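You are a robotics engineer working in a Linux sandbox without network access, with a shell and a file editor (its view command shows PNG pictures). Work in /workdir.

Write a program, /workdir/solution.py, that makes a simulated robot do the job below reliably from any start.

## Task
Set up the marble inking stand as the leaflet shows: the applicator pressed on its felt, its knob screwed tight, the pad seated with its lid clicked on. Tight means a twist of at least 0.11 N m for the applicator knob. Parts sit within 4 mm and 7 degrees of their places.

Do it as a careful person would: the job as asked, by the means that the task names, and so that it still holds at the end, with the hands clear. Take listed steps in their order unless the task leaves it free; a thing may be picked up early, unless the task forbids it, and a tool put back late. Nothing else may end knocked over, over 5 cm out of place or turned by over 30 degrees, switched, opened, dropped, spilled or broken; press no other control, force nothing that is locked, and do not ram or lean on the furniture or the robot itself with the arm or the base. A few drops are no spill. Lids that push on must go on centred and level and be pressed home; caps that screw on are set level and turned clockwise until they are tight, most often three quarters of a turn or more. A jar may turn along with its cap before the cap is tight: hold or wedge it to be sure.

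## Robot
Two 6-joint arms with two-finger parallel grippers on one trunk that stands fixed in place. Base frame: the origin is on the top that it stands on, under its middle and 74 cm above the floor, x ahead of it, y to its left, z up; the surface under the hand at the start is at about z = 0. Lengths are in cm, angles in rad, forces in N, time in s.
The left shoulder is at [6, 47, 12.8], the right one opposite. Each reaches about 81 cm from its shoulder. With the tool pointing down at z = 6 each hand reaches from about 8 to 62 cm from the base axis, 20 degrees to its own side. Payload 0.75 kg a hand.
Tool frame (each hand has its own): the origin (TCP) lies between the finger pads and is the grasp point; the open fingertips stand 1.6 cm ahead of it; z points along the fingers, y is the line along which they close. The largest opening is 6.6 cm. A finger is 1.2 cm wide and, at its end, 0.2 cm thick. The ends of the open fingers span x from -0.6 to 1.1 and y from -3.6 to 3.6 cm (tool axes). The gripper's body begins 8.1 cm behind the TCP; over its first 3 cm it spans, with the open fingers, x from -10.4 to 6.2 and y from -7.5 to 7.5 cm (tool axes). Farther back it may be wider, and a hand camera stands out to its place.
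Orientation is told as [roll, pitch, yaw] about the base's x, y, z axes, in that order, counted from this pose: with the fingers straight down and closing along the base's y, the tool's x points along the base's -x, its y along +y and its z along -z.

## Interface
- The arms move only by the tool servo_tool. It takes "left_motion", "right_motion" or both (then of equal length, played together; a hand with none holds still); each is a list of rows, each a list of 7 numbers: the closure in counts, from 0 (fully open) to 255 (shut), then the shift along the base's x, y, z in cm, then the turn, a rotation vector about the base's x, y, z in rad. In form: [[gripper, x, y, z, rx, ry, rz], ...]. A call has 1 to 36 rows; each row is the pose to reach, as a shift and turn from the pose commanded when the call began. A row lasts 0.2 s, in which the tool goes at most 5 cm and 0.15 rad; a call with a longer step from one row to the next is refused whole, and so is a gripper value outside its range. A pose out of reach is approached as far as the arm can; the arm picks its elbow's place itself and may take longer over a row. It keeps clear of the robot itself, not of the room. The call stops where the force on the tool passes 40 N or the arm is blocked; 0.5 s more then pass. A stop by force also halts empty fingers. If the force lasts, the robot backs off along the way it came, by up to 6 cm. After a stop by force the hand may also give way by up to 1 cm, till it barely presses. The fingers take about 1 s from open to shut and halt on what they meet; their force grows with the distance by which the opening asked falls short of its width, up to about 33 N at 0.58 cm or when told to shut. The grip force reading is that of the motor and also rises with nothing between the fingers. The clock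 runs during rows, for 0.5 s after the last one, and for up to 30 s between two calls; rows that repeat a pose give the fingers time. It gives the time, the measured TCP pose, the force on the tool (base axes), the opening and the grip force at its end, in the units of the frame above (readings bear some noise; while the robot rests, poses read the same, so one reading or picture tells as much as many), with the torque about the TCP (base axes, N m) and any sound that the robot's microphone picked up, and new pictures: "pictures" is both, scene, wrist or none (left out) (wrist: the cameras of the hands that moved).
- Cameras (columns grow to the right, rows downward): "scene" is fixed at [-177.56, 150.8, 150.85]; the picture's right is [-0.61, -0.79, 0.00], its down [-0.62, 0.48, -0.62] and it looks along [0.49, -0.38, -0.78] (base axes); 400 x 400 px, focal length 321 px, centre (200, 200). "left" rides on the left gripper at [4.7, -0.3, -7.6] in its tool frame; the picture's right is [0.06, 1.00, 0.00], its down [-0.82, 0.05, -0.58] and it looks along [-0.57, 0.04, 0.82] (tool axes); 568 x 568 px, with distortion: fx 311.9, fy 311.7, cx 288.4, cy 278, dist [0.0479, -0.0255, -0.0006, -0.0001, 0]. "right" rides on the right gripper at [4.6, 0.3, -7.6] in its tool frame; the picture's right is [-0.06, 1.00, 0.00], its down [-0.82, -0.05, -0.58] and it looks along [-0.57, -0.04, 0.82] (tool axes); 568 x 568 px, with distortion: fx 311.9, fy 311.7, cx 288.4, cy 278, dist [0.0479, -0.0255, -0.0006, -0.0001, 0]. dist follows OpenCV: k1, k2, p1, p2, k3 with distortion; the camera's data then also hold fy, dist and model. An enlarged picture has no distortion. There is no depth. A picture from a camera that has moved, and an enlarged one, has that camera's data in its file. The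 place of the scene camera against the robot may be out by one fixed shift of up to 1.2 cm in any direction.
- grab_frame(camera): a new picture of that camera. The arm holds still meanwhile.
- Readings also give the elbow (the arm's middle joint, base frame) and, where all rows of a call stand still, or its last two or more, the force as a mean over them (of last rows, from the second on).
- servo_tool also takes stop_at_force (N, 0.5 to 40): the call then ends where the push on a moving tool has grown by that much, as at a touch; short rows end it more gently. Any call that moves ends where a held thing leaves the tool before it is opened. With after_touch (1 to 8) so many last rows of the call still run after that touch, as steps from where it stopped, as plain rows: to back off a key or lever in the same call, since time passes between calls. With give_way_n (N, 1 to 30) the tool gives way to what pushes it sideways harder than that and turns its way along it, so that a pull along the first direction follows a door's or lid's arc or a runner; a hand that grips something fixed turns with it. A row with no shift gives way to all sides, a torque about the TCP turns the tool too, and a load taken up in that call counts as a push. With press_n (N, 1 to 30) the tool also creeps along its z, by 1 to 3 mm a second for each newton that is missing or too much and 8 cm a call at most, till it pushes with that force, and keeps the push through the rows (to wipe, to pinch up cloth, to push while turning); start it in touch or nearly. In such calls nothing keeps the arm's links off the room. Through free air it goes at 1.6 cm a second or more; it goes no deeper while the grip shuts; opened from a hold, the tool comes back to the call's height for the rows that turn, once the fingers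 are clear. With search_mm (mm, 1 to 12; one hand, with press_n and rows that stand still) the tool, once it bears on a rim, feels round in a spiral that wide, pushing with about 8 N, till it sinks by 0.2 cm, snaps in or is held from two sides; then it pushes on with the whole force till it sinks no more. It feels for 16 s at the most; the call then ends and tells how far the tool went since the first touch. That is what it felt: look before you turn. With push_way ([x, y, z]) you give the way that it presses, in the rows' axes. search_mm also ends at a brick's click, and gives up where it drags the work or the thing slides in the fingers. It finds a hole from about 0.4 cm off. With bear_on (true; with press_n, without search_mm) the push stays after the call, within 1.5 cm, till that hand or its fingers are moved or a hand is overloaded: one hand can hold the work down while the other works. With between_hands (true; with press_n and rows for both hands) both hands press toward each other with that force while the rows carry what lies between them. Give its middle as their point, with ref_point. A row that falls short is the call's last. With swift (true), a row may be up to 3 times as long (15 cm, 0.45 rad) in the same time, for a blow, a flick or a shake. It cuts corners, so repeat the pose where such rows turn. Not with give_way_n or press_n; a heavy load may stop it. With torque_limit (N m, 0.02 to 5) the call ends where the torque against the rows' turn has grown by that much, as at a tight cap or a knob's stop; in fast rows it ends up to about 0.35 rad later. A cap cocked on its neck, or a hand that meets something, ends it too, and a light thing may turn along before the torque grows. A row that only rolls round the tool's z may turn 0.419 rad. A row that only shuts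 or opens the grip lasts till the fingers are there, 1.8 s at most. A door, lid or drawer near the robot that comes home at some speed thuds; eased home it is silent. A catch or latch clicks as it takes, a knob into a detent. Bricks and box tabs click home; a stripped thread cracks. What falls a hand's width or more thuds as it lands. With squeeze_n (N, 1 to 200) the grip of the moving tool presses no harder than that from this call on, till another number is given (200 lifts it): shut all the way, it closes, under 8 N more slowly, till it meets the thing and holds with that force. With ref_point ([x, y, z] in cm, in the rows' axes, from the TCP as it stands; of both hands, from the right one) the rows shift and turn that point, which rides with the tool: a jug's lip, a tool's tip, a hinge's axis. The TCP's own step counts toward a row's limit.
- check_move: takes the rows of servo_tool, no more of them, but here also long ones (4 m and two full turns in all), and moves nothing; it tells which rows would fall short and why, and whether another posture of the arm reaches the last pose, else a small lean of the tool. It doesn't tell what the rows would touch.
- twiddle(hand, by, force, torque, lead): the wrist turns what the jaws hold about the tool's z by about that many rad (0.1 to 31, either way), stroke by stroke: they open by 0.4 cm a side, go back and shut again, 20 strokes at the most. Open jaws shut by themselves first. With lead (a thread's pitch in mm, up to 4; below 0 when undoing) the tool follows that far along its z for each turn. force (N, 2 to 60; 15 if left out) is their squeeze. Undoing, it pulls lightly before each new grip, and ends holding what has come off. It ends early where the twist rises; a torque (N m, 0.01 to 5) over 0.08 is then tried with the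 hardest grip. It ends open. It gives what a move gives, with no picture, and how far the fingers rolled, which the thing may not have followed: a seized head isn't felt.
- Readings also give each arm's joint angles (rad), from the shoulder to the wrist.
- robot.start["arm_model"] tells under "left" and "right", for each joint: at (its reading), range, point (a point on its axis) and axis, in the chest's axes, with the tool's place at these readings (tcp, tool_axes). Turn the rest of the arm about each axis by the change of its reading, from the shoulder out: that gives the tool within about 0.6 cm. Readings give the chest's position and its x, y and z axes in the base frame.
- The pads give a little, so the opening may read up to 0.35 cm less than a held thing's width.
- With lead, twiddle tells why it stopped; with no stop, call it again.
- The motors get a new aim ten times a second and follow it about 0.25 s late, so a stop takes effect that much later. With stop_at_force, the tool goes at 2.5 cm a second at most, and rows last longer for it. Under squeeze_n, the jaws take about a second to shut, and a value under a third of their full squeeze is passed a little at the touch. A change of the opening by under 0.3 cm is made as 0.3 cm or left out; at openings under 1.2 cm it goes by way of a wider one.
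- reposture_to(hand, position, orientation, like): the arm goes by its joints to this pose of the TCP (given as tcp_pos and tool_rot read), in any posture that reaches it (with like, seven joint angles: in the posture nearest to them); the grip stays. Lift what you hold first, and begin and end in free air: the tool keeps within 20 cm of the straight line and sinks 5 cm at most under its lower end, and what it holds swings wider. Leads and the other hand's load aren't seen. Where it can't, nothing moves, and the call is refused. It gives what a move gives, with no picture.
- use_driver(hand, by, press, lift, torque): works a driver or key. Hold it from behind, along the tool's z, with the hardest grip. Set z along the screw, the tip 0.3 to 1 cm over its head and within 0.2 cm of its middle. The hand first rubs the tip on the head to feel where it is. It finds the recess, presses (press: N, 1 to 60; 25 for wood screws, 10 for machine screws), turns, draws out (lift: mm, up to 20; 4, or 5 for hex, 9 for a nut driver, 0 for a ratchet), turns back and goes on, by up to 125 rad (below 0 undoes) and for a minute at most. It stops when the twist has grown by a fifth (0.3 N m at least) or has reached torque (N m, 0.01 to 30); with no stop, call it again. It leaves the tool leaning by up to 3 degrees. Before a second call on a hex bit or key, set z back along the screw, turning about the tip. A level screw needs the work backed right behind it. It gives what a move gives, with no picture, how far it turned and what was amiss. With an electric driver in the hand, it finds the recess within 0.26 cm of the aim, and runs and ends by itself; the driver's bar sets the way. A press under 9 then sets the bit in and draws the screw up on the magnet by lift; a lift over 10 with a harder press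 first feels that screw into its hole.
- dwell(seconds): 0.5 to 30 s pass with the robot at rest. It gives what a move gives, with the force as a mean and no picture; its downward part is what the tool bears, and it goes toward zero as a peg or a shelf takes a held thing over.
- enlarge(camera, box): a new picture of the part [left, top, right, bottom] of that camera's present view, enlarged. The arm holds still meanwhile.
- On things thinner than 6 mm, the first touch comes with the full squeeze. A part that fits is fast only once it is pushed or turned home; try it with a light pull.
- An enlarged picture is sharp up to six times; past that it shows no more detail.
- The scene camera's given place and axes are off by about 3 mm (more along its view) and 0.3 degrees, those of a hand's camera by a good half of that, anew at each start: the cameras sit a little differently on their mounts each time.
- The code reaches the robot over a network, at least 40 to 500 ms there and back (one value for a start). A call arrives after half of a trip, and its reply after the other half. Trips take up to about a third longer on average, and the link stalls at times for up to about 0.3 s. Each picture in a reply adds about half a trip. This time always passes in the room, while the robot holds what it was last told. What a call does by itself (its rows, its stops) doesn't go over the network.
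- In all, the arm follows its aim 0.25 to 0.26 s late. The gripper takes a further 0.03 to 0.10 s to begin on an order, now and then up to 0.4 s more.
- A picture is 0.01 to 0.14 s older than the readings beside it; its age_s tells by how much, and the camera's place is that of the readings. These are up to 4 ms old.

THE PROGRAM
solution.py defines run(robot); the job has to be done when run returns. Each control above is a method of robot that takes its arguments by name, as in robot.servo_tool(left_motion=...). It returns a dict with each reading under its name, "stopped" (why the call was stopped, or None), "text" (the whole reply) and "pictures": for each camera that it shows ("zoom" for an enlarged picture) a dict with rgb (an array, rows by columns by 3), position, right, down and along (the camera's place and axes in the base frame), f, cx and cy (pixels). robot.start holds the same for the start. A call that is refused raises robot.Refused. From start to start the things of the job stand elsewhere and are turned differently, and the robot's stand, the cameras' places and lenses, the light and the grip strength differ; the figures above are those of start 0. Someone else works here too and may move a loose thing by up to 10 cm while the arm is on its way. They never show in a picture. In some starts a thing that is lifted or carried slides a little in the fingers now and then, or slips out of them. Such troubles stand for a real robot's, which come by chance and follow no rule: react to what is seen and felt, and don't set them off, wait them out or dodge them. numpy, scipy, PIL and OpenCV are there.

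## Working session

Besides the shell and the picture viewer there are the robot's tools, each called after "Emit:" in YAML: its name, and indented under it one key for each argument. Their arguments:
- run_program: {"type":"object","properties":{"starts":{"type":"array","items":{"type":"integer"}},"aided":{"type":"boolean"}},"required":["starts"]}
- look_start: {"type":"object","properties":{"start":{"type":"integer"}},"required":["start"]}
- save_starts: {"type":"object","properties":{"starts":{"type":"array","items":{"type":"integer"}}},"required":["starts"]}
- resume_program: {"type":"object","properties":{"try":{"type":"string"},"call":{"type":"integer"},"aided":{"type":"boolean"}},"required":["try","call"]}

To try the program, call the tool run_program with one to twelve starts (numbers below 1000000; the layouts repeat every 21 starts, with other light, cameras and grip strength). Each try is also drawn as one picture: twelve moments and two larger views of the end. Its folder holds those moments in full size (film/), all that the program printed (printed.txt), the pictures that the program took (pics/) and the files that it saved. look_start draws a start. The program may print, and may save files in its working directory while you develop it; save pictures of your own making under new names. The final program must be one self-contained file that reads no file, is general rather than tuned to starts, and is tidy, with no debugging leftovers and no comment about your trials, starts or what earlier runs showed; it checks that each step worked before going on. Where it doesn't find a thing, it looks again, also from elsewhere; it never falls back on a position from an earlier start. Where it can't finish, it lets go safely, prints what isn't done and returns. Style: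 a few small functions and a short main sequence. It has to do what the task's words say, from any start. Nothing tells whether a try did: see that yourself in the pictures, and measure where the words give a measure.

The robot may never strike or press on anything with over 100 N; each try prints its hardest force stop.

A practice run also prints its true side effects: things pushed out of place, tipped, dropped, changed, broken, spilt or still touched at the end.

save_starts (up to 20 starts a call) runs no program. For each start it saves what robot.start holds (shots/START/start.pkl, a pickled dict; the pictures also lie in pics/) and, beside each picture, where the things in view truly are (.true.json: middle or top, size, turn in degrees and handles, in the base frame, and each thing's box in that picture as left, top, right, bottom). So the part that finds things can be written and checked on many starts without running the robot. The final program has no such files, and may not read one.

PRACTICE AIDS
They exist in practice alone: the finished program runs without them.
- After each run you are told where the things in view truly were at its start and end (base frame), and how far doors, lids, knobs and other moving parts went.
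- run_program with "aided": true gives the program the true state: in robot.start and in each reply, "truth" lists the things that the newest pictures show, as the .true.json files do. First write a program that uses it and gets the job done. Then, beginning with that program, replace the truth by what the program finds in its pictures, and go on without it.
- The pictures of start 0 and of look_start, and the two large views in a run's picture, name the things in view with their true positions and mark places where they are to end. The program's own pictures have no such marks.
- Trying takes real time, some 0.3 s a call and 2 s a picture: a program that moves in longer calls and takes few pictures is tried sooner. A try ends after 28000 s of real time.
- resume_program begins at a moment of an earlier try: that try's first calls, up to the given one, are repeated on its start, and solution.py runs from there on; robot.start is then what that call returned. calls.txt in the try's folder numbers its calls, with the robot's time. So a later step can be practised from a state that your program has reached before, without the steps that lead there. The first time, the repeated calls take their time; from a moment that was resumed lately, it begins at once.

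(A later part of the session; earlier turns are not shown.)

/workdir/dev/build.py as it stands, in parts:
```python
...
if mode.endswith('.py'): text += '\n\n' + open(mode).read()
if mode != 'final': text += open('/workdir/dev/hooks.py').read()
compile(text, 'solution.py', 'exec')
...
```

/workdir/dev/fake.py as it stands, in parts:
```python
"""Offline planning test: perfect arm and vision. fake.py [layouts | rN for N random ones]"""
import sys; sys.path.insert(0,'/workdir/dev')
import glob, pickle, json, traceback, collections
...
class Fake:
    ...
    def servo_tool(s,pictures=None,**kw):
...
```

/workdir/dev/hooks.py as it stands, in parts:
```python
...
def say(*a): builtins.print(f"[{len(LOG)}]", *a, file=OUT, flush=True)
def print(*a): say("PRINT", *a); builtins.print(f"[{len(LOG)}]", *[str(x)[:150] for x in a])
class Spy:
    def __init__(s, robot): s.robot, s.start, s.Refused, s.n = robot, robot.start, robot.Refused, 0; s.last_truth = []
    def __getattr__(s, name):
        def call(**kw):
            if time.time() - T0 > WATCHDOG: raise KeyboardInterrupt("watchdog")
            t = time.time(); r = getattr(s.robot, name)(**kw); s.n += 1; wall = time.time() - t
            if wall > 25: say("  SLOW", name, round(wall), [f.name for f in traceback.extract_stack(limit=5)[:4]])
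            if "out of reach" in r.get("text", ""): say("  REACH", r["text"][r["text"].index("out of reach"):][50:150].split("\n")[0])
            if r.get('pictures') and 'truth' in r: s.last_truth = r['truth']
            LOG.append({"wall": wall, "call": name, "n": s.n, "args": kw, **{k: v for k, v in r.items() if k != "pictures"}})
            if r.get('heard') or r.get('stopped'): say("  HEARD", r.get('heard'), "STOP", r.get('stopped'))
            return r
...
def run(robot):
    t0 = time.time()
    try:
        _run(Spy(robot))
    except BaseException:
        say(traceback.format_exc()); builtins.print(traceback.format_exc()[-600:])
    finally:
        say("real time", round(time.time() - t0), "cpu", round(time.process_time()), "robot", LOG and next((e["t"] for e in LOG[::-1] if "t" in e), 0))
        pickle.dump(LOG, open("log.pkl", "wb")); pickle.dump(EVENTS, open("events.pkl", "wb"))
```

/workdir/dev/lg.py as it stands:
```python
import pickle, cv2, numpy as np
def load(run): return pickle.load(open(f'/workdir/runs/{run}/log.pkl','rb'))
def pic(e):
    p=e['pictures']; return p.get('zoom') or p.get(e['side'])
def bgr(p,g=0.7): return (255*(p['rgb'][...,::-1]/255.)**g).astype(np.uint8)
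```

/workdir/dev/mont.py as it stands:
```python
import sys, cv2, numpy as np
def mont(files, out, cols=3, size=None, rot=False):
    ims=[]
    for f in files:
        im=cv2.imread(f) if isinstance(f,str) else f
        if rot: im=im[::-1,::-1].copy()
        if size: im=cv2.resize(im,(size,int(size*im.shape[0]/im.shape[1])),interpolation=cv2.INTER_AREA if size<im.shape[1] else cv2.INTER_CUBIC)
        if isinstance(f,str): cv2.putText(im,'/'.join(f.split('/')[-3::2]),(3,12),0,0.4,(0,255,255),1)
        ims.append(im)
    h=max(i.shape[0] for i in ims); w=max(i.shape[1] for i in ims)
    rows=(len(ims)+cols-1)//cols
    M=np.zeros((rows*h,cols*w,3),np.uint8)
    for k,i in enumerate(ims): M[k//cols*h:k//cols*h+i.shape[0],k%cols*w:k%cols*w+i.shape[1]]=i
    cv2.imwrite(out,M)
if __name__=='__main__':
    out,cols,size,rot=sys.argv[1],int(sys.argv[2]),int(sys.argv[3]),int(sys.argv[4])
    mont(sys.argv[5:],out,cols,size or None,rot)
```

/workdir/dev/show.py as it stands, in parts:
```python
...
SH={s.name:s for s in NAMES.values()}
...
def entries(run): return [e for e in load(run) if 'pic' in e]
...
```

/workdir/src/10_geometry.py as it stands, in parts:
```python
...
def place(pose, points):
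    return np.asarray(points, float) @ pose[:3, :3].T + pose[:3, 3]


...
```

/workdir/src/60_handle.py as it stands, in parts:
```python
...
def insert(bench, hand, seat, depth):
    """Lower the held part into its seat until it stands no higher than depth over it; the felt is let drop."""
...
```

```bash
cd /workdir; python3 - <<'E'
import pickle,numpy as np
for s in (5,3):
    L=pickle.load(open(f'runs/029_start{s}/log.pkl','rb'))
    t=0; out=[]
    for e in L:
        dt=e.get('t',t)-t; t=e.get('t',t)
        if 150<=e['n']<=275 and e['call']=='servo_tool': out.append(f"{e['n']}:{e['wall']/max(dt,.1):.1f}")
    print(s,' '.join(out))
E
grep -n "" runs/029_start5/out.txt | grep -E "^\S*\[(2[0-9][0-9])\]" | grep -v SLOW | cut -c1-140
```

```text
5 150:0.7 151:0.5 152:0.4 153:0.3 155:0.2 156:0.3 157:0.3 159:0.2 161:0.2 163:0.2 165:0.2 166:0.2 168:0.3 170:0.2 171:0.4 172:0.4 174:0.4 175:0.4 177:0.3 179:0.3 181:0.4 183:0.5 184:0.3 185:0.2 186:0.3 187:0.2 188:0.3 189:0.4 190:0.3 191:0.2 192:0.3 193:0.2 194:0.4 195:0.5 196:0.3 197:0.2 198:0.3 199:0.2 200:0.3 201:0.5 202:0.3 203:0.2 204:0.3 205:0.3 206:0.2 207:0.4 208:0.5 209:0.3 210:0.2 211:0.3 212:0.2 213:0.3 214:0.5 215:0.3 216:0.2 217:0.3 218:0.2 219:0.3 220:0.5 221:0.3 222:0.2 223:0.3 224:0.2 225:0.3 226:0.5 227:0.3 228:0.2 229:0.3 230:0.2 231:0.3 232:0.4 233:0.4 234:0.4 235:0.4 236:0.4 237:0.4 238:0.4 239:0.3 240:0.5 241:0.3 242:0.4 243:0.4 244:0.5 245:0.4 246:0.5 247:0.4 248:0.5 249:28.3 250:37.4 251:38.8 252:33.5 253:32.5 254:31.6 255:37.0 256:31.3 257:33.3 258:38.0 259:32.6 260:46.0 261:46.2 262:40.9 263:48.0 264:35.4 265:36.3 266:39.2 267:50.2 268:41.9 269:37.6 271:40.5 272:40.7
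3 150:0.5 151:0.5 152:0.4 153:0.3 154:0.2 156:0.2 158:0.2 160:0.2 162:0.2 163:0.2 165:0.2 167:0.2 169:0.2 171:0.2 172:0.3 173:0.4 175:0.3 176:0.3 178:0.3 180:0.3 182:0.3 184:0.3 186:0.3 188:0.4 189:0.3 190:0.2 191:0.2 192:0.2 193:0.2 194:0.3 195:0.4 196:0.3 197:0.2 198:0.3 199:0.2 200:0.3 201:0.4 202:0.3 203:0.2 204:0.2 205:0.3 206:0.3 207:0.5 208:0.3 209:0.3 210:0.3 211:0.2 212:0.4 213:0.5 214:0.3 215:0.2 216:0.2 217:0.2 218:0.3 219:0.5 220:0.4 221:0.2 222:0.2 223:0.3 224:0.3 225:0.5 226:0.3 227:0.2 228:0.2 229:0.2 230:0.3 231:0.4 232:0.3 233:0.2 234:0.2 235:0.2 236:0.3 237:0.6 238:0.5 239:0.5 240:0.5 241:0.5 242:0.5 243:0.4 244:0.4 245:0.4 246:0.4 247:0.4 248:0.4 249:0.4 250:0.5 251:0.4 252:0.5 253:0.5 254:0.4 255:0.5 256:0.4 257:0.3 258:0.2 259:0.3 261:0.2 262:0.2 264:0.2 266:0.2 268:0.2 270:0.2 271:0.2 273:0.2 275:0.2
69:[201]    stroke 36 Mz 0.0 Fz 8.5 w 2.62 at [ 0.3  0.2 38.2]
70:[208]    stroke 36 Mz 0.05 Fz 9.7 w 2.64 at [-0.9 -0.8 36.4]
71:[214]    stroke 36 Mz 0.03 Fz 8.7 w 2.64 at [-0.8 -1.  36.7]
72:[220]    stroke 36 Mz 0.06 Fz 8.8 w 2.66 at [-0.8 -1.1 36.7]
73:[226]    stroke 36 Mz 0.03 Fz 10.4 w 2.66 at [ 0.1 -0.8 35.3]
74:[232]   HEARD None STOP stopped in row 6 (right hand): the torque grew by the amount asked; the commanded pose is now the measured one
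75:[232]    stroke 36 Mz -0.21 Fz 3.8 w 2.66 at [-1.  -0.4 33.8]
76:[236]    twist -0.135 q7 -2.17
77:[241]    twist 0.004 q7 -2.14
78:[246]    twist 0.102 q7 -2.11
81:[251]    twist 0.161 q7 -2.07
87:[256]    twist 0.201 q7 -2.05
93:[261]    twist 0.197 q7 -2.0
99:[266]    twist 0.279 q7 -1.98
103:[270] INSPECT block True [-0.3 -0.2 -0. ] tilt 0.5 su 0.92/0.60 true [ 0.2 -0.  -0.5 -2.   0. ]
106:[272]   LOCATED pad False ([5.4, -14.9, 1.7], 8)
107:[272] Traceback (most recent call last):
137:[272] real time 1519 cpu 14 robot 601.4
```

```bash
cd /workdir; python3 - <<'E'
import pickle,numpy as np
for s in (5,3,0,1,6,9):
    L=pickle.load(open(f'runs/029_start{s}/log.pkl','rb'))
    W=np.cumsum([e['wall'] for e in L])
    print(s,[ (e['n'],round(e['wall'],1)) for e in L if e['call']=='grab_frame'][-5:], round(W[248]) if len(W)>248 else None)
    if s==5:
        for e in L[243:252]: print(e['n'],round(e['wall'],1),e['t'],e['right_wrist_force'],e['right_moment'],e['right_gripper_width'],e['right_tcp_pos'])
E
for s in 0 1 3 6 9; do grep twist runs/029_start$s/out.txt | awk '{printf "%s ", $3}'; echo; done; ls runs/029_start5; tail -5 runs/029_start5/calls.txt | cut -c1-200
```

```text
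5 [(176, 0.5), (178, 0.5), (180, 0.5), (182, 0.6), (270, 4.4)] 240
244 0.3 565.7 [2.3, 3.4, 1.1] [-0.18, 0.13, 0.15] 2.66 [26.75, -3.58, 7.35]
245 0.3 566.5 [2.5, 2.1, 1.2] [-0.16, 0.12, 0.09] 2.66 [26.75, -3.58, 7.34]
246 0.4 567.3 [2.2, 3.3, 2.2] [-0.15, 0.11, 0.11] 2.66 [26.74, -3.58, 7.34]
247 0.4 568.1 [-2.0, -3.0, -0.9] [0.25, -0.05, 0.17] 2.66 [26.74, -3.58, 7.35]
248 0.3 568.8 [-0.8, -3.5, -1.3] [0.21, -0.05, 0.2] 2.66 [26.74, -3.58, 7.35]
249 22.6 569.6 [-1.1, -2.5, -1.2] [0.18, -0.11, 0.16] 2.66 [26.75, -3.57, 7.36]
250 30.0 570.4 [-1.0, -2.9, -1.7] [0.19, -0.05, 0.15] 2.66 [26.75, -3.57, 7.36]
251 27.2 571.1 [-0.4, -2.4, -1.3] [0.18, -0.07, 0.1] 2.66 [26.75, -3.57, 7.36]
252 26.8 571.9 [-1.9, -3.5, -1.8] [0.21, -0.04, 0.21] 2.66 [26.75, -3.57, 7.36]
3 [(317, 0.7), (319, 0.8), (321, 0.7), (323, 0.8), (332, 0.6)] 251
0 [(314, 0.6), (316, 0.6), (318, 0.7), (320, 0.5), (330, 0.9)] 224
1 [(323, 0.5), (325, 0.6), (327, 0.5), (329, 0.5), (339, 0.5)] 217
6 [(411, 0.5), (413, 0.5), (415, 0.6), (417, 0.6), (427, 0.5)] 224
9 [(343, 0.6), (345, 0.6), (347, 0.6), (349, 0.6), (359, 0.6)] 255
-0.024 0.068 0.157 0.205 
-0.019 0.099 0.176 0.184 
-0.011 0.008 0.185 0.205 
-0.155 0.01 0.011 0.196 
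-0.049 0.036 0.144 0.148 0.175 0.227 
calls.txt
events.pkl
film
film.png
log.pkl
out.txt
pics
printed.txt
solution.py
268 586.3 s servo_tool
269 587.7 s servo_tool
270 587.8 s grab_frame
271 595.8 s servo_tool
272 601.4 s servo_tool
```

```bash
cd /workdir; cat > solution.py <<'E'
import time
def run(robot):
    for k in range(3):
        t=time.time(); r=robot.servo_tool(right_motion=[[255,0,0,0,0,0,0]],pictures="none"); print(round(time.time()-t,1), r['t'], r['right_moment'])
E
```

```text
(no output)
```

Emit:
resume_program:
  try: "029_start5"
  call: 250
  aided: true

```text
start 5: the program ran to its end; ended at 573 s after 3 calls; force stops 0; side effects: stand knob is still touched; picture: runs/030_start5/film.png
truly, at the start (base frame, cm): marble inking stand middle [22.1, -2.0, 1.1], turned 158.0 degrees; applicator block middle [22.8, 31.4, 1.9], turned -44.0 degrees; small solvent pad middle [5.4, -14.9, 1.7], turned -62.0 degrees; craft foil roll middle [68.0, -53.0, 7.5], turned 90.0 degrees; applicator parts board middle [11.7, 26.6, 0.8], turned -79.0 degrees; inking leaflet middle [48.2, -12.8, 13.3], turned -80.0 degrees; solvent pad board middle [13.5, -24.4, 0.4], turned -110.0 degrees
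truly, at the end (base frame, cm): marble inking stand middle [22.1, -1.3, 1.1], turned 160.0 degrees; white blending felt middle [26.5, -2.8, 1.6], turned 159.0 degrees; applicator block middle [26.5, -2.9, 3.2], turned 158.0 degrees; small solvent pad middle [5.4, -14.9, 1.7], turned -62.0 degrees; applicator knob middle [26.5, -2.9, 5.7], turned -94.0 degrees; solvent pad lid middle [21.9, -16.4, 1.4], turned 150.0 degrees; inking leaflet middle [48.2, -12.8, 13.3], turned -80.0 degrees; applicator parts board middle [11.7, 26.6, 0.8], turned -79.0 degrees; solvent pad board middle [13.5, -24.4, 0.4], turned -110.0 degrees; tile frame middle [38.7, -1.0, -30.1], turned -90.0 degrees
18.7 571.1 [0.13, -0.06, 0.14]
19.3 571.9 [0.17, -0.07, 0.14]
19.0 572.7 [0.13, -0.05, 0.12]
```

```bash
cd /workdir; for d in runs/02[0-3]_start*; do echo $d $(grep "real time" $d/out.txt | cut -c1-80) $(grep -E "twist" $d/out.txt | tail -1 | cut -c1-30); done; python3 - <<'E'
import pickle
for r in ('021_start0','021_start2'):
    L=pickle.load(open(f'/workdir/runs/{r}/log.pkl','rb'))
    print(r,[(e['n'],e['t'],e.get('heard')) for e in L if e.get('heard') or 'press_n' in e['args'] or (e.get('stopped') and 'torque' in e['stopped'])], L[-1]['t'])
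E
```

```text
runs/020_start3 [294] real time 320 cpu 11 [214] twist 0.199 q7 -0.07
runs/021_start0 [393] real time 2057 cpu 17 [290] twist 0.445 q7 -1.06
runs/021_start1 [586] real time 526 cpu 33
runs/021_start2 [397] real time 10552 cpu 22 [315] twist 0.279 q7 2.15
runs/021_start4 [339] real time 349 cpu 14 [257] twist 0.213 q7 -2.33
runs/021_start5 [347] real time 359 cpu 14
runs/021_start9 [170] real time 191 cpu 15
runs/022_start1 [378] real time 449 cpu 44 robot 907.5
runs/022_start4 [285] real time 347 cpu 14 robot 687.9 [206] twist 0.207 q7 0.93
runs/022_start5 [208] real time 232 cpu 27 robot 494.0
runs/022_start6 [403] real time 458 cpu 23 robot 869.8 [255] twist 0.222 q7 0.0
runs/022_start7 [344] real time 381 cpu 18 robot 743.1 [274] twist 0.203 q7 1.53
runs/022_start9 [494] real time 601 cpu 34 robot 1220.1 [233] twist 0.409 q7 -1.16
runs/023_start3 [383] real time 427 cpu 28 robot 1011.8 [307] twist 0.216 q7 -0.13
runs/023_start5 [208] real time 183 cpu 23 robot 486.3
021_start0 [(105, 222.1, None), (238, 587.3, None), (271, 639.6, None), (381, 821.3, 'snap')] 844.2
021_start2 [(124, 289.6, None), (281, 712.1, None), (387, 894.7, 'snap')] 913.3
```

```bash
cd /workdir
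python3 - <<'E'
import sys; sys.path.insert(0,'/workdir/dev')
s=open('/workdir/dev/hooks.py').read()
s=s.replace('''            if wall > 25: say("  SLOW", name, round(wall), [f.name for f in traceback.extract_stack(limit=5)[:4]])
''','''            if wall > 15 and wall > 10 * (r.get("t", 0) - s.t): say("  SLOW", name, round(wall)); s.slow += 1
            s.t = r.get("t", s.t)
            if s.slow >= 3: raise KeyboardInterrupt("slow simulator")
''').replace("s.last_truth = []","s.last_truth = []; s.t = s.slow = 0")
s=s.replace('builtins.print(traceback.format_exc()[-600:])','builtins.print(traceback.format_exc()[-300:])')
open('/workdir/dev/hooks.py','w').write(s)
E
awk -F'[][]' '$2>=229 && $2<=430' runs/029_start6/out.txt | grep -v "ROOM" | cut -c1-175 | head -90
```

```text
[229] INSPECT block True [-0.6  0.1  0.7] tilt 0.8 su 0.97/0.60 true [-0.4  0.5 -0.5 -2.   0. ]
[233] stand right [22.8  5.1 -0.2 -0.  -0.   0.3] 0.83/0.91
[235]   locate pad 4 [  8.  -15.3  -1.4] lean 13 su 0.79/1.00 [([7.1, -15.4, 1.7], 9)]
[235]   LOCATED pad (array([  8. , -15.3,  -1.4]), 13) ([7.1, -15.4, 1.7], 9)
[239]    take pad moved [ 3.  -2.1  2.  -3.  15.9  0.1] su 0.81/1.00 at [-4.3 -2.3 96.4]
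[242]    take pad moved [-3.3 -2.4  4.  -6.5  0.4  0.2] su 0.90/1.00 at [ 2.9 -2.4 56.7]
[242]   REACH w 11 (row 11: the arm would meet the robot's body; short by 0.4 cm and 0.0 rad)
[244]    take pad moved [ 2.2 -1.6 -0.7  2.4  0.8 -0.6] su 0.76/1.00 at [-3.4 -2.1 35.6]
[244]   REACH w 11 (row 11: the arm would meet the robot's body; short by 0.5 cm and 0.0 rad)
[246]    take pad moved [-1.4  1.   1.2 -0.6 -1.6  0.4] su 0.86/1.00 at [-0.2  0.7 39.4]
[248]    take pad moved [1.3 0.5 1.5 2.4 0.1 0.1] su 0.83/1.00 at [-1.9 -0.1 30.1]
[248]   REACH w 2 (row 2: the arm would meet the robot's body; short by 0.3 cm and 0.0 rad)
[252]   seize pad right lean 19 w 5.15 Fz 0.3 [-4.5 -0.5 14.7]
[254]    hold pad [ 0.   0.7 -1.1 -0.2  0.9  0.4] su 0.68/0.85 w 5.15 tips [-4.8 -0.7 15.7]
[258]    hold pad [ 0.1  0.6  0.2 -0.3  0.4 -0.3] su 0.70/0.85 w 5.15 tips [-5.  -0.7 15.5]
[260]    line_up [  1.    7.7 -17.    1.6  -1.5   0.1] st 0.95/0.32 est [-1.  -7.7  7. ] true [ 6.3 -6.1 19.   0.   6. ] Fz 1.0
[262]    line_up [ 0.7 -0.6 -0.5  0.4 -0.4 -0.1] st 0.95/0.24 est [-0.7  0.6  8.5] true [ 6.1  2.4 21.   0.   5. ] Fz 0.2
[264]    line_up [ 0.7  1.2 -4.   0.5 -0.5  0. ] st 0.95/0.24 est [-0.7 -1.2  5. ] true [ 6.4  0.2 18.   0.   5. ] Fz -0.3
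[266]    line_up [-0.3  1.2 -4.   0.5 -0.1 -0.2] st 0.95/0.24 est [ 0.3 -1.2  5. ] true [ 7.3 -0.1 17.   0.   5. ] Fz -1.2
[268]    line_up [-0.6  0.4 -0.3  0.3 -0.   0.2] st 0.95/0.24 est [ 0.6 -0.4  8.7] true [ 7.6  0.8 21.   0.   5. ] Fz 0.6
[270]    insert [-0.9 -0.3  1.6 -0.1  0.2  0.3] st 0.95/0.23 est [0.9 0.3 1.6] true [ 8.   1.8 14.   0.   4. ] Fz 0.4
[274] INSPECT pad True [2.3 0.5 1.6] tilt 1.0 su 0.70/1.00 true [7.6 0.8 3.  0.  6. ]
[277]   locate lid 4 [ 28.2 -23.    0.5] lean 8 su 0.85/1.00 [([28.0, -22.1, 1.2], 8)]
[277]   LOCATED lid (array([ 28.2, -23. ,   0.5]), 8) ([28.0, -22.1, 1.2], 8)
[281]    take lid moved [ 1.3 -0.9  1.6 -1.2  0.4  0.2] su 0.96/1.00 at [ -6.4   1.4 108. ]
[284]    take lid moved [ 1.6  0.6 -1.   0.4 -0.6  0.1] su 0.97/1.00 at [-2.7  0.1 61.2]
[286]    take lid moved [ 1.5  0.3 -0.4  0.7 -0.3  0.1] su 0.97/1.00 at [-2.8  0.2 29. ]
[288]    take lid moved [ 0.  -0.   0.1 -0.1 -0.  -0. ] su 0.98/1.00 at [-0.9  0.5 27. ]
[290]   seize lid right lean 11 w 5.12 Fz 4.4 [-4.2  0.2  3.8]
[292]    hold lid [ 0.8 -0.1 -0.3 -0.  -0.1  0.1] su 0.99/0.88 w 5.12 tips [-5.   0.1  4.1]
[297]    line_up [ 0.6  1.5 -8.4  1.2 -0.8 -0.2] st 0.95/0.24 est [-0.6 -1.5 15.6] true [-0.3 -0.7 16.5  0.   1. ] Fz 5.8
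[299]    line_up [ 0.8 -0.6 -1.7  0.6 -0.2 -0.2] st 0.95/0.23 est [-0.8  0.6  7.3] true [ 0.4  1.2  7.5 -1.  12. ] Fz 7.7
[301]    line_up [ 1.  -0.2 -2.5  0.7 -0.4 -0. ] st 0.95/0.24 est [-1.   0.2  6.5] true [ 0.1  0.3  6.5  0.  12. ] Fz 5.9
[303]    line_up [ 1.6  0.4 -3.3  0.8 -0.6  0.3] st 0.95/0.24 est [-1.6 -0.4  5.7] true [ 0.1  0.3  6.5  0.  12. ] Fz 7.0
[305]    line_up [ 1.3  0.  -2.7  0.8 -0.5  0.2] st 0.95/0.24 est [-1.3 -0.   6.3] true [ 0.1  0.3  6.5  0.  12. ] Fz 4.6
[307]    line_up [ 0.6 -0.1 -2.8  0.6 -0.4  0.2] st 0.95/0.24 est [-0.6  0.1  6.2] true [ 0.1  0.3  6.5  0.  11. ] Fz 6.2
[309]    hold lid [-2.  -0.1  0.1 -0.3 12.1 -0.1] su 0.98/0.88 w 5.12 tips [-3.7  0.1  3.2]
[311]    line_up [ 4.   5.2 -3.1  0.9 -0.2 -0.5] st 0.96/0.21 est [-4.  -5.2 20.9] true [-3.8 -4.7 21.5 -1.   1. ] Fz 2.0
[313]    line_up [ 0.8  1.7  1.   0.2  0.2 -0.1] st 0.94/0.25 est [-0.8 -1.7 10. ] true [-0.6 -1.6 10.5  0.   0. ] Fz 4.4
[315]    line_up [ 0.7  2.2 -3.5  0.4 -0.2  0.1] st 0.95/0.24 est [-0.7 -2.2  5.5] true [ 0.3 -1.9  6.5  0.   0. ] Fz 2.0
[317]    line_up [-0.1  1.6 -0.2 -0.1 -0.   0.1] st 0.95/0.25 est [ 0.1 -1.6  8.8] true [ 0.3 -1.9  9.5  0.   0. ] Fz 2.3
[319]    line_up [ 1.8  2.4 -3.1  0.6 -0.5  0.1] st 0.95/0.23 est [-1.8 -2.4  5.9] true [-0.9 -2.6  6.5  0.   1. ] Fz 1.2
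[321]    line_up [0.2 1.2 0.2 0.1 0.2 0.1] st 0.94/0.25 est [-0.2 -1.2  9.2] true [ 0.7 -1.   9.5  0.   0. ] Fz 1.5
[323]    hold lid [-0.2 -0.1 -4.3 -0.   1.9 -0. ] su 0.86/0.92 w 5.12 tips [-3.7  0.1  7.5]
[325]    line_up [ 4.7  6.6 -2.8  0.7  0.3  0. ] st 0.95/0.17 est [-4.7 -6.6 21.2] true [-4.4 -6.6 21.5  0.   0. ] Fz 2.0
[327]    line_up [ 4.6  4.8 -2.9  0.4 -0.2 -0.1] st 0.97/0.18 est [-4.6 -4.8  6.1] true [-3.8 -4.7  6.5  0.   0. ] Fz -1.1
[329]    line_up [ 2.4  4.3 -0.6  0.2 -0.1  0.1] st 0.93/0.22 est [-2.4 -4.3  8.4] true [-2.8 -5.1  8.5  0.   0. ] Fz -0.1
[331]    line_up [ 2.2  3.7 -0.4  0.   0.1  0.1] st 0.94/0.22 est [-2.2 -3.7  8.6] true [-2.5 -4.1  9.5  0.   0. ] Fz 0.2
[333]    line_up [ 2.3  2.6  1.4 -0.4  0.4  0.1] st 0.93/0.22 est [-2.3 -2.6 10.4] true [-2.2 -3.2 11.5  0.   1. ] Fz 2.6
[335]    line_up [ 3.1  5.  -3.7  0.6 -0.2  0.3] st 0.96/0.20 est [-3.1 -5.   5.3] true [-3.2 -6.   5.5  0.   1. ] Fz 0.0
[339]    line_up [ 6.1  4.8 -3.9  0.4  0.2  0.1] st 1.00/0.17 est [-6.1 -4.8 20.1] true [-5.9 -4.5 20.5  0.   0. ] Fz 1.8
[341]    line_up [ 2.   4.2 -2.3  0.4  0.   0.1] st 0.96/0.22 est [-2.  -4.2  6.7] true [-2.5 -3.5  7.5  0.   0. ] Fz 0.9
[343]    line_up [ 1.1  3.9 -0.6  0.1  0.1 -0.4] st 0.93/0.23 est [-1.1 -3.9  8.4] true [-1.2 -2.9  8.5  0.   0. ] Fz 1.0
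[345]    line_up [ 0.8  3.  -1.6 -0.2  0.2 -0.1] st 0.95/0.24 est [-0.8 -3.   7.4] true [-1.2 -2.9  7.5  0.   0. ] Fz 1.6
[347]    line_up [ 2.6  3.2 -0.7  0.2 -0.2  0. ] st 0.96/0.21 est [-2.6 -3.2  8.3] true [-3.1 -2.3  8.5  0.   1. ] Fz 1.2
[349]    line_up [ 1.4  3.  -1.4  0.3 -0.1  0.5] st 0.95/0.23 est [-1.4 -3.   7.6] true [-1.2 -2.9  8.5  0.   0. ] Fz 0.6
[353]    line_up [ 3.1  3.7 -1.5  0.2  0.1  0.2] st 0.96/0.21 est [-3.1 -3.7 22.5] true [-2.5 -3.5 23.5  0.   0. ] Fz 1.8
[355]    line_up [ 2.1  2.3 -0.3  0.1  0.1  0.1] st 0.94/0.22 est [-2.1 -2.3  8.7] true [-1.8 -1.6  9.5  0.   0. ] Fz 1.5
[357]    line_up [ 2.   2.3 -1.4  0.3  0.   0.2] st 0.96/0.22 est [-2.  -2.3  7.6] true [-0.9 -1.9  8.5  0.   0. ] Fz 1.5
[359]    line_up [ 0.3  3.6 -2.2  0.3 -0.1 -0.2] st 0.91/0.25 est [-0.3 -3.6  6.8] true [ 0.7 -3.5  7.5  0.   0. ] Fz -0.4
[361]    line_up [ 2.1  2.8 -1.6  0.6 -0.2  0.1] st 0.96/0.22 est [-2.1 -2.8  7.4] true [-1.2 -2.9  8.5  0.   1. ] Fz 0.4
[363]    line_up [ 1.7  2.  -0.5  0.4  0.   0. ] st 0.96/0.22 est [-1.7 -2.   8.5] true [-0.9 -1.9  9.5  0.   0. ] Fz -0.2
[367]    line_up [ 2.3  4.1 -0.4 -0.1  0.4 -0.1] st 0.95/0.23 est [-2.3 -4.1 23.6] true [-1.5 -3.8 24.5  0.   0. ] Fz 2.7
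[369]    line_up [ 1.   2.4  1.1 -0.2  0.4 -0.2] st 0.95/0.24 est [-1.  -2.4 10.1] true [ 0.1 -2.3 10.5  0.   0. ] Fz 1.7
[371]    line_up [ 1.8  3.3 -2.1  0.5 -0.1  0. ] st 0.95/0.22 est [-1.8 -3.3  6.9] true [-1.2 -2.9  7.5  0.   1. ] Fz 2.0
[373]    line_up [ 0.9  2.3 -1.4  0.4 -0.1  0. ] st 0.95/0.24 est [-0.9 -2.3  7.6] true [ 0.1 -2.3  8.5  0.   0. ] Fz 1.6
[375]    line_up [ 1.5  1.8 -0.9 -0.1  0.3 -0. ] st 0.93/0.23 est [-1.5 -1.8  8.1] true [-0.9 -1.9  8.5  0.   0. ] Fz 1.9
[377]    line_up [ 2.   2.5 -2.   0.6 -0.2  0.1] st 0.96/0.22 est [-2.  -2.5  7. ] true [-1.2 -2.9  7.5  0.   1. ] Fz -0.6
[377] PRINT lid: the lid would not go in
[386] stand right [22.7  4.7 -0.2 -0.  -0.   0.3] 0.84/0.90
[389]   locate lid 4 [ 28.4 -23.    0.5] lean 9 su 0.84/1.00 [([28.2, -22.2, 1.1], 8)]
[389]   LOCATED lid (array([ 28.4, -23. ,   0.5]), 9) ([28.2, -22.2, 1.1], 8)
[393]    take lid moved [ 1.3 -0.5  1.3 -1.4  0.3  0. ] su 0.95/1.00 at [-1.9  1.2 89.4]
[396]    take lid moved [ 1.2 -0.1 -0.5  0.  -0.6  0.1] su 0.96/1.00 at [-1.5  0.4 55.5]
[398]    take lid moved [ 1.2  0.5 -0.3  0.3 -0.2  0.1] su 0.97/1.00 at [-2.1  0.5 26.8]
[400]   seize lid right lean 12 w 5.12 Fz 5.6 [-5.6  0.3  4.4]
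[402]    hold lid [ 0.6 -0.1 -0.3  0.3 -0.1  0. ] su 0.99/0.88 w 5.12 tips [-6.1  0.1  4.7]
[405]    hold lid [-0.4 -0.1 -2.5  0.1  1.6 -0. ] su 0.99/0.92 w 5.12 tips [-5.9  0.1  7.1]
[407]    line_up [  1.9   5.2 -13.9   1.3  -1.4   0. ] st 0.95/0.24 est [-1.9 -5.2 10.1] true [-0.9 -5.1 10.5  0.   2. ] Fz 1.0
[409]    line_up [ 0.5  0.8 -2.8  0.5 -0.4  0.2] st 0.94/0.24 est [-0.5 -0.8  6.2] true [ 0.7 -0.4  6.5  0.   1. ] Fz 1.5
[411]    line_up [ 0.4  0.7 -4.3  0.4 -0.3  0.2] st 0.96/0.24 est [-0.4 -0.7  4.7] true [ 0.7 -0.4  5.5  0.   1. ] Fz 0.8
[413]    line_up [ 0.1  0.7 -2.   0.6  0.1 -0.1] st 0.95/0.24 est [-0.1 -0.7  7. ] true [ 0.7 -0.4  7.5  0.   0. ] Fz 0.5
[415]    line_up [-0.3 -0.1  0.3  0.2 -0.1  0.3] st 0.95/0.24 est [0.3 0.1 9.3] true [ 1.   0.6 10.5  0.   0. ] Fz 0.5
[417]    insert [-0.3 -0.2  0.9 -0.1  0.   0.2] st 0.95/0.24 est [0.3 0.2 0.9] true [1.  0.6 1.5 0.  0. ] Fz 2.0
[418]   HEARD snap STOP None
[418]   press [-5.1, -9.1, 19.8] snap
[427] INSPECT lid True [ 1.   0.9 -0.6] tilt 0.2 su 0.79/1.00 true [0.  0.9 0.5 0.  0. ]
[430] PRINT The inking stand is set up.
[430] real time 409 cpu 24 robot 961.9
```

```bash
cd /workdir; cat dev/show.py | head -40; python3 dev/show.py 029_start6 235 239 244 248 254 274 size=520 cols=3
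```

```text
"""show.py RUN [n ...]: montage of logged pictures with the last fit of each shape drawn in"""
import sys; sys.path.insert(0,'/workdir/dev')
from dv import *
SH={s.name:s for s in NAMES.values()}
def P(e):
    d=e['pic']; p=Picture.__new__(Picture); p.rgb,p.lens,p.tool,p.camera,p.table=(d['rgb'] if 'rgb' in d else cv2.imdecode(d['jpg'],1)),d['lens'],d['tool'],d['camera'],d['table']
    p.smooth=cv2.GaussianBlur(p.rgb.astype(np.float32),(0,0),0.7)+20; p.log=np.log(p.smooth)
    p.border=np.ones(p.rgb.shape[:2],bool); p.border[3:-3,3:-3]=False
    p.hidden=p.border|p.mask([p.finger_outline(d['width'],s) for s in (-1,1)],4); return p
def entries(run): return [e for e in load(run) if 'pic' in e]
def best(e):
    B={}
    for name,g,sp,pose,su,sh,by,*_ in e['fits']:
        if name not in B or su*sh>B[name][1]*B[name][2]: B[name]=(pose,su,sh)
    return B
if __name__=='__main__':
    E=entries(sys.argv[1]); a=sys.argv[2:]
    opt=dict(x.split('=') for x in a if '=' in x); ns=[x for x in a if '=' not in x]
    if not ns: print([(e['n'],''.join(k[0:2] for k in best(e))) for e in E]); sys.exit()
    want=[n for x in ns for n in (range(int(x.split('-')[0]),int(x.split('-')[1])+1) if '-' in x else [int(x)])]
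    size=int(opt.get('size',430)); crop=tuple(map(float,opt['crop'].split(','))) if 'crop' in opt else (284,284,284)
    ims=[]
    for e in E:
        if e['n'] not in want: continue
        B=best(e) if 'raw' not in opt else {}
        ims.append(label(overlay(P(e),[(SH[k],v[0]) for k,v in B.items()],crop=crop,size=size),f"{e['n']} "+' '.join(f'{k} {v[1]:.2f}' for k,v in B.items())))
    mont(ims,'/tmp/m.png',int(opt.get('cols',1300//size)))
```

View /tmp/m.png

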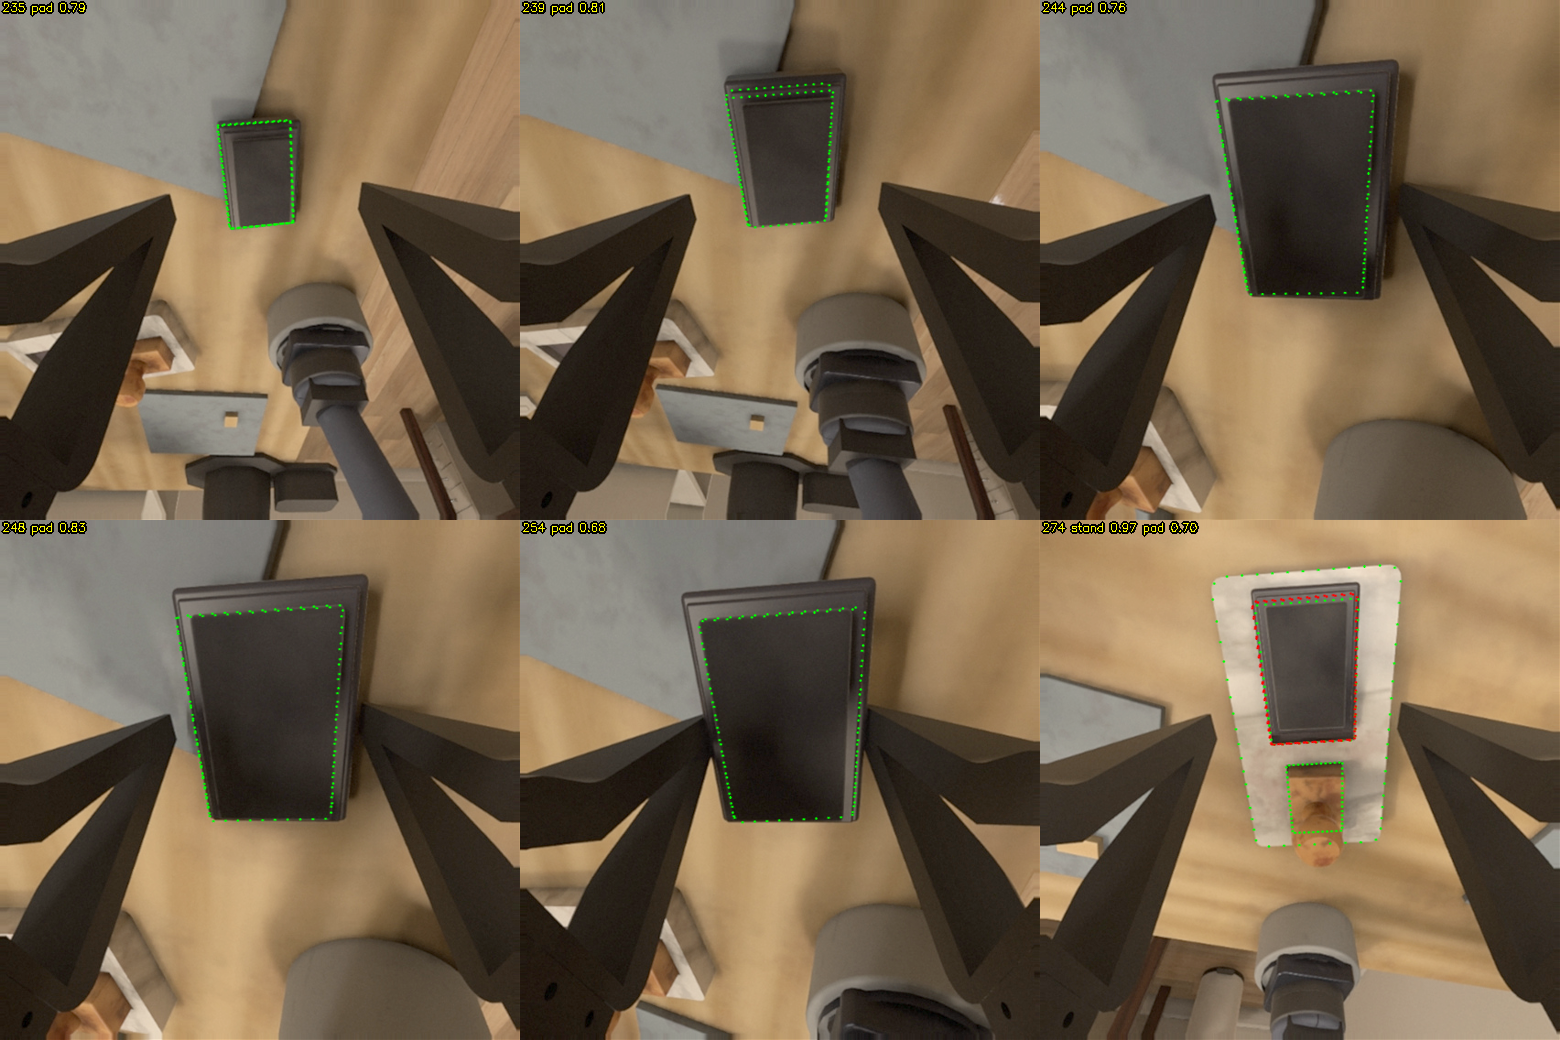

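```bash
cd /workdir; cat dev/dv.py | head -60; cat dev/acc.py; ls runs | tr '\n' ' '
```

```text
import sys, glob, pickle, os, time
sys.path.insert(0,'/workdir/dev')
for _f in sorted(glob.glob('/workdir/src/*.py')): exec(compile(open(_f).read(), _f, 'exec'))
from lg import load, pic, bgr
from mont import mont
np.set_printoptions(precision=2,suppress=True,linewidth=200)
NAMES={'white blending felt':FELT,'applicator block':BLOCK,'applicator knob':KNOB,'small solvent pad':PAD,'solvent pad lid':LID,'marble inking stand':STAND}
RUNS={s:(f'009_start{s}' if s<10 and s!=2 else f'010_start{s}') for s in range(20)}
def tool_of(e,side=None):
    side=side or e['side']; T=shift(*e[side+'_tcp_pos']); T[:3,:3]=Rotation.from_euler('xyz',e[side+'_tool_rot']).as_matrix(); return T@DOWN
def picture_of(e,mount=np.zeros(3)): return Picture(pic(e),tool_of(e),e[e['side']+'_gripper_width'],mount)
def truth_pose(t):
    T=shift(*t['centre'])@turn(z=math.radians(t['yaw']))
    if 'knob' in t['name'] and t['tilt']>45: T=T@turn(y=math.radians(t['tilt']))
    return T@shift(z=-t['size'][2]/2)
def overlay(p,things,crop=None,size=300,gamma=0.7):
    im=(255*(p.rgb[...,::-1]/255.)**gamma).astype(np.uint8)
    if crop is None:
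        q=np.vstack([p.pixels(place(things[0][1],c)) for c in things[0][0].pieces]); c=(q.min(0)+q.max(0))/2; h=(q.max(0)-q.min(0)).max()/2+14
    else: c,h=np.array(crop[:2],float),crop[2]
    k=size/(2*h); M=np.array([[k,0,size/2-k*c[0]],[0,k,size/2-k*c[1]]])
    im=cv2.warpAffine(im,M,(size,size),flags=cv2.INTER_CUBIC)
    for j,(sh,T) in enumerate(things):
        for u in p.pixels(place(T,outline(p,sh,T)[0]))[::2]:
            cv2.circle(im,tuple(int(x) for x in np.clip((M@[*u,1])*16,-1e5,1e5)),10,[(0,255,0),(0,0,255),(255,0,255),(255,255,0)][j%4],-1,cv2.LINE_AA,4)
    return im
def label(im,s): cv2.putText(im,s,(2,11),0,0.38,(0,0,0),3); cv2.putText(im,s,(2,11),0,0.38,(0,255,255),1); return im
"""acc.py SHAPE VARIANT...: replay the in-hand and stand fits of logged line-ups and compare with the truth"""
import sys; sys.path.insert(0,'/workdir/dev')
from show import *
import dv
def data(name):
    try: return pickle.load(open(f'/tmp/acc_{name}.pkl','rb'))
    except FileNotFoundError: pass
    D=[]
    for run in sorted(os.listdir('/workdir/runs')):
        if run[:3]<'020' or not os.path.exists(f'/workdir/runs/{run}/events.pkl') or run=='022_start9' and name=='lid': continue
        ev={e['n']:e for e in pickle.load(open(f'/workdir/runs/{run}/events.pkl','rb')) if e['shape']==name and e['kind']=='line_up' and e['truth'] is not None}
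        seq=[(e['by'],{k:e[k] for k in ('pic','n','fits','held')},ev.get(e['n'])) for e in entries(run) if e.get('load')==name and (e['by']=='check_hold' or e['n'] in ev)]
        if ev: D.append((run,seq[:12]))
    pickle.dump(D,open(f'/tmp/acc_{name}.pkl','wb')); return D
def evaluate(name):
    sh=SH[name]; A=[]; SU=[]
    for run,seq in data(name):
        held=None; E=[]; su=[]
        for by,e,ev in seq:
            p=P(e)
            if by=='check_hold':
                r=dv.hold_fit(p,sh,e['held'] if held is None else held,0.3 if held is None else 0.2); held=between(p.tool,r.pose); su.append(r.support)
            elif held is not None and ev['truth'][2]<14 and ev['truth'][4]<3:
                f=max((f for f in e['fits'] if f[0]=='stand'),key=lambda f:f[4]*f[5])
                behind=[(SH[n],T) for n,T in f[7][:-1]]+[(sh,p.tool@held)] if len(f)>7 else [(sh,p.tool@held)]
                s=dv.refit(p,STAND,f[3],np.array([1,1,1,0.04,0.04,0.06])*0.3,behind).pose
                est=as_step(between(s@HANDLING[sh].seat,p.tool@held))[:3]*10; sg=np.sign(between(s,p.tool)[0,0])
                E.append((est-ev['truth'][:3])*[sg,sg,1])
        if E: m=np.median(E,0); A.append(m); SU+=su; print('  ',run,m.round(1),len(E),'su',np.array(su[:4]),'tips',(between(held,FINGERTIP)[:3,3]*10).round(1),'rot',np.degrees([held[1,0],held[1,2]]).round(1))
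    A=np.array(A); print('mean',A.mean(0),'sd',A.std(0),'su',np.mean(SU).round(2),np.min(SU).round(2),flush=True)
dv.hold_fit=lambda p,sh,held,cm: dv.fit(p,sh,p.tool@held,doubt(sh,cm))
if __name__=='__main__':
    for v in sys.argv[2:]:
        if v!='now': exec(open(f'/tmp/{v}.py').read(),dv.__dict__)
        print(v); evaluate(sys.argv[1])
002_start1 003_start0 004_start0 005_start0 005_start12 005_start2 005_start9 006_start11 007_start11 008_start11 008_start4 009_start0 009_start1 009_start2 009_start3 009_start4 009_start5 009_start6 009_start7 009_start8 009_start9 010_start10 010_start11 010_start12 010_start13 010_start14 010_start15 010_start16 010_start17 010_start18 010_start19 010_start2 011_start3 012_start3 013_start3 014_start5 015_start3 016_start3 017_start3 018_start3 019_start3 020_start3 021_start0 021_start1 021_start2 021_start4 021_start5 021_start9 022_start1 022_start4 022_start5 022_start6 022_start7 022_start9 023_start3 023_start5 024_start3 024_start5 025_start1 026_start1 027_start1 028_start1 029_start0 029_start1 029_start3 029_start5 029_start6 029_start9 030_start5 
```

```bash
cd /workdir; cat > dev/ds.py <<'E'
"""Compact dataset of logged pictures with fits and truth: ds.get(shape) -> list of dicts"""
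import sys; sys.path.insert(0,'/workdir/dev')
from show import *
import dv
def build():
    D=[]
    for run in sorted(os.listdir('/workdir/runs')):
        if run[:3]<'020' or not os.path.exists(f'/workdir/runs/{run}/log.pkl'): continue
        for e in entries(run):
            if 'rgb' in e['pic']: e['pic']['jpg']=cv2.imencode('.jpg',e['pic'].pop('rgb'),[cv2.IMWRITE_JPEG_QUALITY,97,cv2.IMWRITE_JPEG_SAMPLING_FACTOR,cv2.IMWRITE_JPEG_SAMPLING_FACTOR_444])[1]
            D.append(dict(run=run,n=e['n'],by=e.get('by'),load=e.get('load'),held=e.get('held'),pic=e['pic'],fits=e['fits'],truth={t['name'].split()[-1]:t for t in e.get('truth',[])}))
    pickle.dump(D,open('/tmp/ds.pkl','wb')); return D
def get():
    try: return pickle.load(open('/tmp/ds.pkl','rb'))
    except FileNotFoundError: return build()
def logged(e,name): return max((f for f in e['fits'] if f[0]==name),key=lambda f:f[4]*f[5],default=None)
def centre(sh,pose): return place(pose,[0,0,{'block':1.5,'knob':1.9}.get(sh.name,sh.size[2]/2)])
if __name__=='__main__':
    D=build(); import collections
    print(len(D),collections.Counter((e['by'],k) for e in D for k in {f[0] for f in e['fits']}))
E
python3 dev/ds.py; cat > /tmp/b1.py <<'E'
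import sys; sys.path.insert(0,'/workdir/dev')
from ds import *
D=get()
for name in ('pad','lid'):
    sh=SH[name]; out={}
    for e in D:
        f=logged(e,name)
        if f and name in e['truth'] and e['by'] in('look_over','seize'):
            c=centre(sh,f[3]); t=np.array(e['truth'][name]['centre'])
            out.setdefault(e['run'],[]).append(f"{(c-t)[2]*10:.0f}({f[4]:.2f})")
    for k,v in out.items(): print(name,k,' '.join(v[:9]))
E
python3 /tmp/b1.py
```

```text
2134 Counter({('miss_of', 'stand'): 570, ('seize', 'knob'): 183, ('check_hold', 'knob'): 145, ('look_over', 'stand'): 112, ('check_hold', 'felt'): 99, ('look_over', 'knob'): 97, ('take', 'felt'): 87, ('take', 'knob'): 87, ('inspect', 'stand'): 83, ('seize', 'block'): 73, ('seize', 'lid'): 64, ('check_hold', 'lid'): 56, ('check_hold', 'block'): 55, ('seize', 'felt'): 48, ('look_over', 'block'): 42, ('look_over', 'felt'): 38, ('check_hold', 'pad'): 37, ('seize', 'pad'): 37, ('inspect', 'block'): 29, ('look_over', 'lid'): 29, ('take', 'block'): 21, ('inspect', 'felt'): 20, ('look_over', 'pad'): 20, ('inspect', 'pad'): 16, ('take', 'pad'): 15, ('take', 'lid'): 13, ('inspect', 'lid'): 13, ('inspect', 'knob'): 5})
pad 020_start3 -3(0.85)
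pad 021_start0 -2(0.98)
pad 021_start2 -1(0.98)
pad 021_start4 -0(0.94)
pad 022_start4 1(0.89) -0(0.77) -7(0.93) -5(0.92)
pad 022_start6 -20(0.93) -18(0.91) -11(0.93) -9(0.88) 4(0.99)
pad 022_start7 2(0.94) -4(0.90) 0(0.89) -0(0.86) -0(0.88)
pad 022_start9 -4(1.00) -2(0.98) -3(0.99) -3(0.90) -2(0.88) 725(0.83) 726(0.88) 733(0.84) 735(0.99)
pad 023_start3 -3(0.86) -0(0.82) -2(0.85) -1(0.83) 2(0.94)
pad 029_start0 -1(0.97) -1(0.90) -1(0.83) -1(0.85) -1(0.79)
pad 029_start1 -2(0.96) -1(0.92) -2(0.79) -0(0.79)
pad 029_start3 0(0.90) -0(0.86) 1(0.81) 0(0.83)
pad 029_start6 -20(0.79) -17(0.81) -12(0.90) -13(0.76) -12(0.86) -10(0.83)
pad 029_start9 -3(0.99) -1(0.96) -2(0.87) -2(0.81) -1(0.80) -1(0.83)
lid 020_start3 -1(1.00)
lid 021_start0 -3(0.97)
lid 021_start2 -2(0.88)
lid 021_start4 -4(0.90)
lid 022_start4 -3(0.90) -2(0.96) -2(0.86) -2(0.95) -2(0.93)
lid 022_start6 -1(0.85) 1(0.97) -0(0.96) -1(0.97) -1(0.98) 8(0.76) -1(0.94) 1(1.00) 0(0.99)
lid 022_start7 -2(0.98) 1(1.00) 1(0.96) 1(0.90)
lid 022_start9 -3(1.00) -1(0.94) -2(0.95) -1(0.98) 1(0.56) -3(1.00) -0(0.95) -1(0.94) -1(0.99)
lid 023_start3 -2(0.88) -2(0.98) -1(0.87) -1(0.85)
lid 029_start0 -3(0.95) -3(0.99) -3(0.95) -2(0.86)
lid 029_start1 -3(0.98) -2(1.00) -2(0.87) -2(0.88) -2(0.97) -2(1.00) -2(0.87) -2(0.86) -2(0.99)
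lid 029_start3 -1(0.88) -2(0.98) -1(0.87) -1(0.85)
lid 029_start6 -1(0.85) 1(0.96) -0(0.97) -0(0.97) -0(0.98) -0(0.84) 1(0.95) 1(0.96) 0(0.97)
lid 029_start9 -4(1.00) -1(0.95) -1(0.95) -1(0.97) -1(0.97)
```

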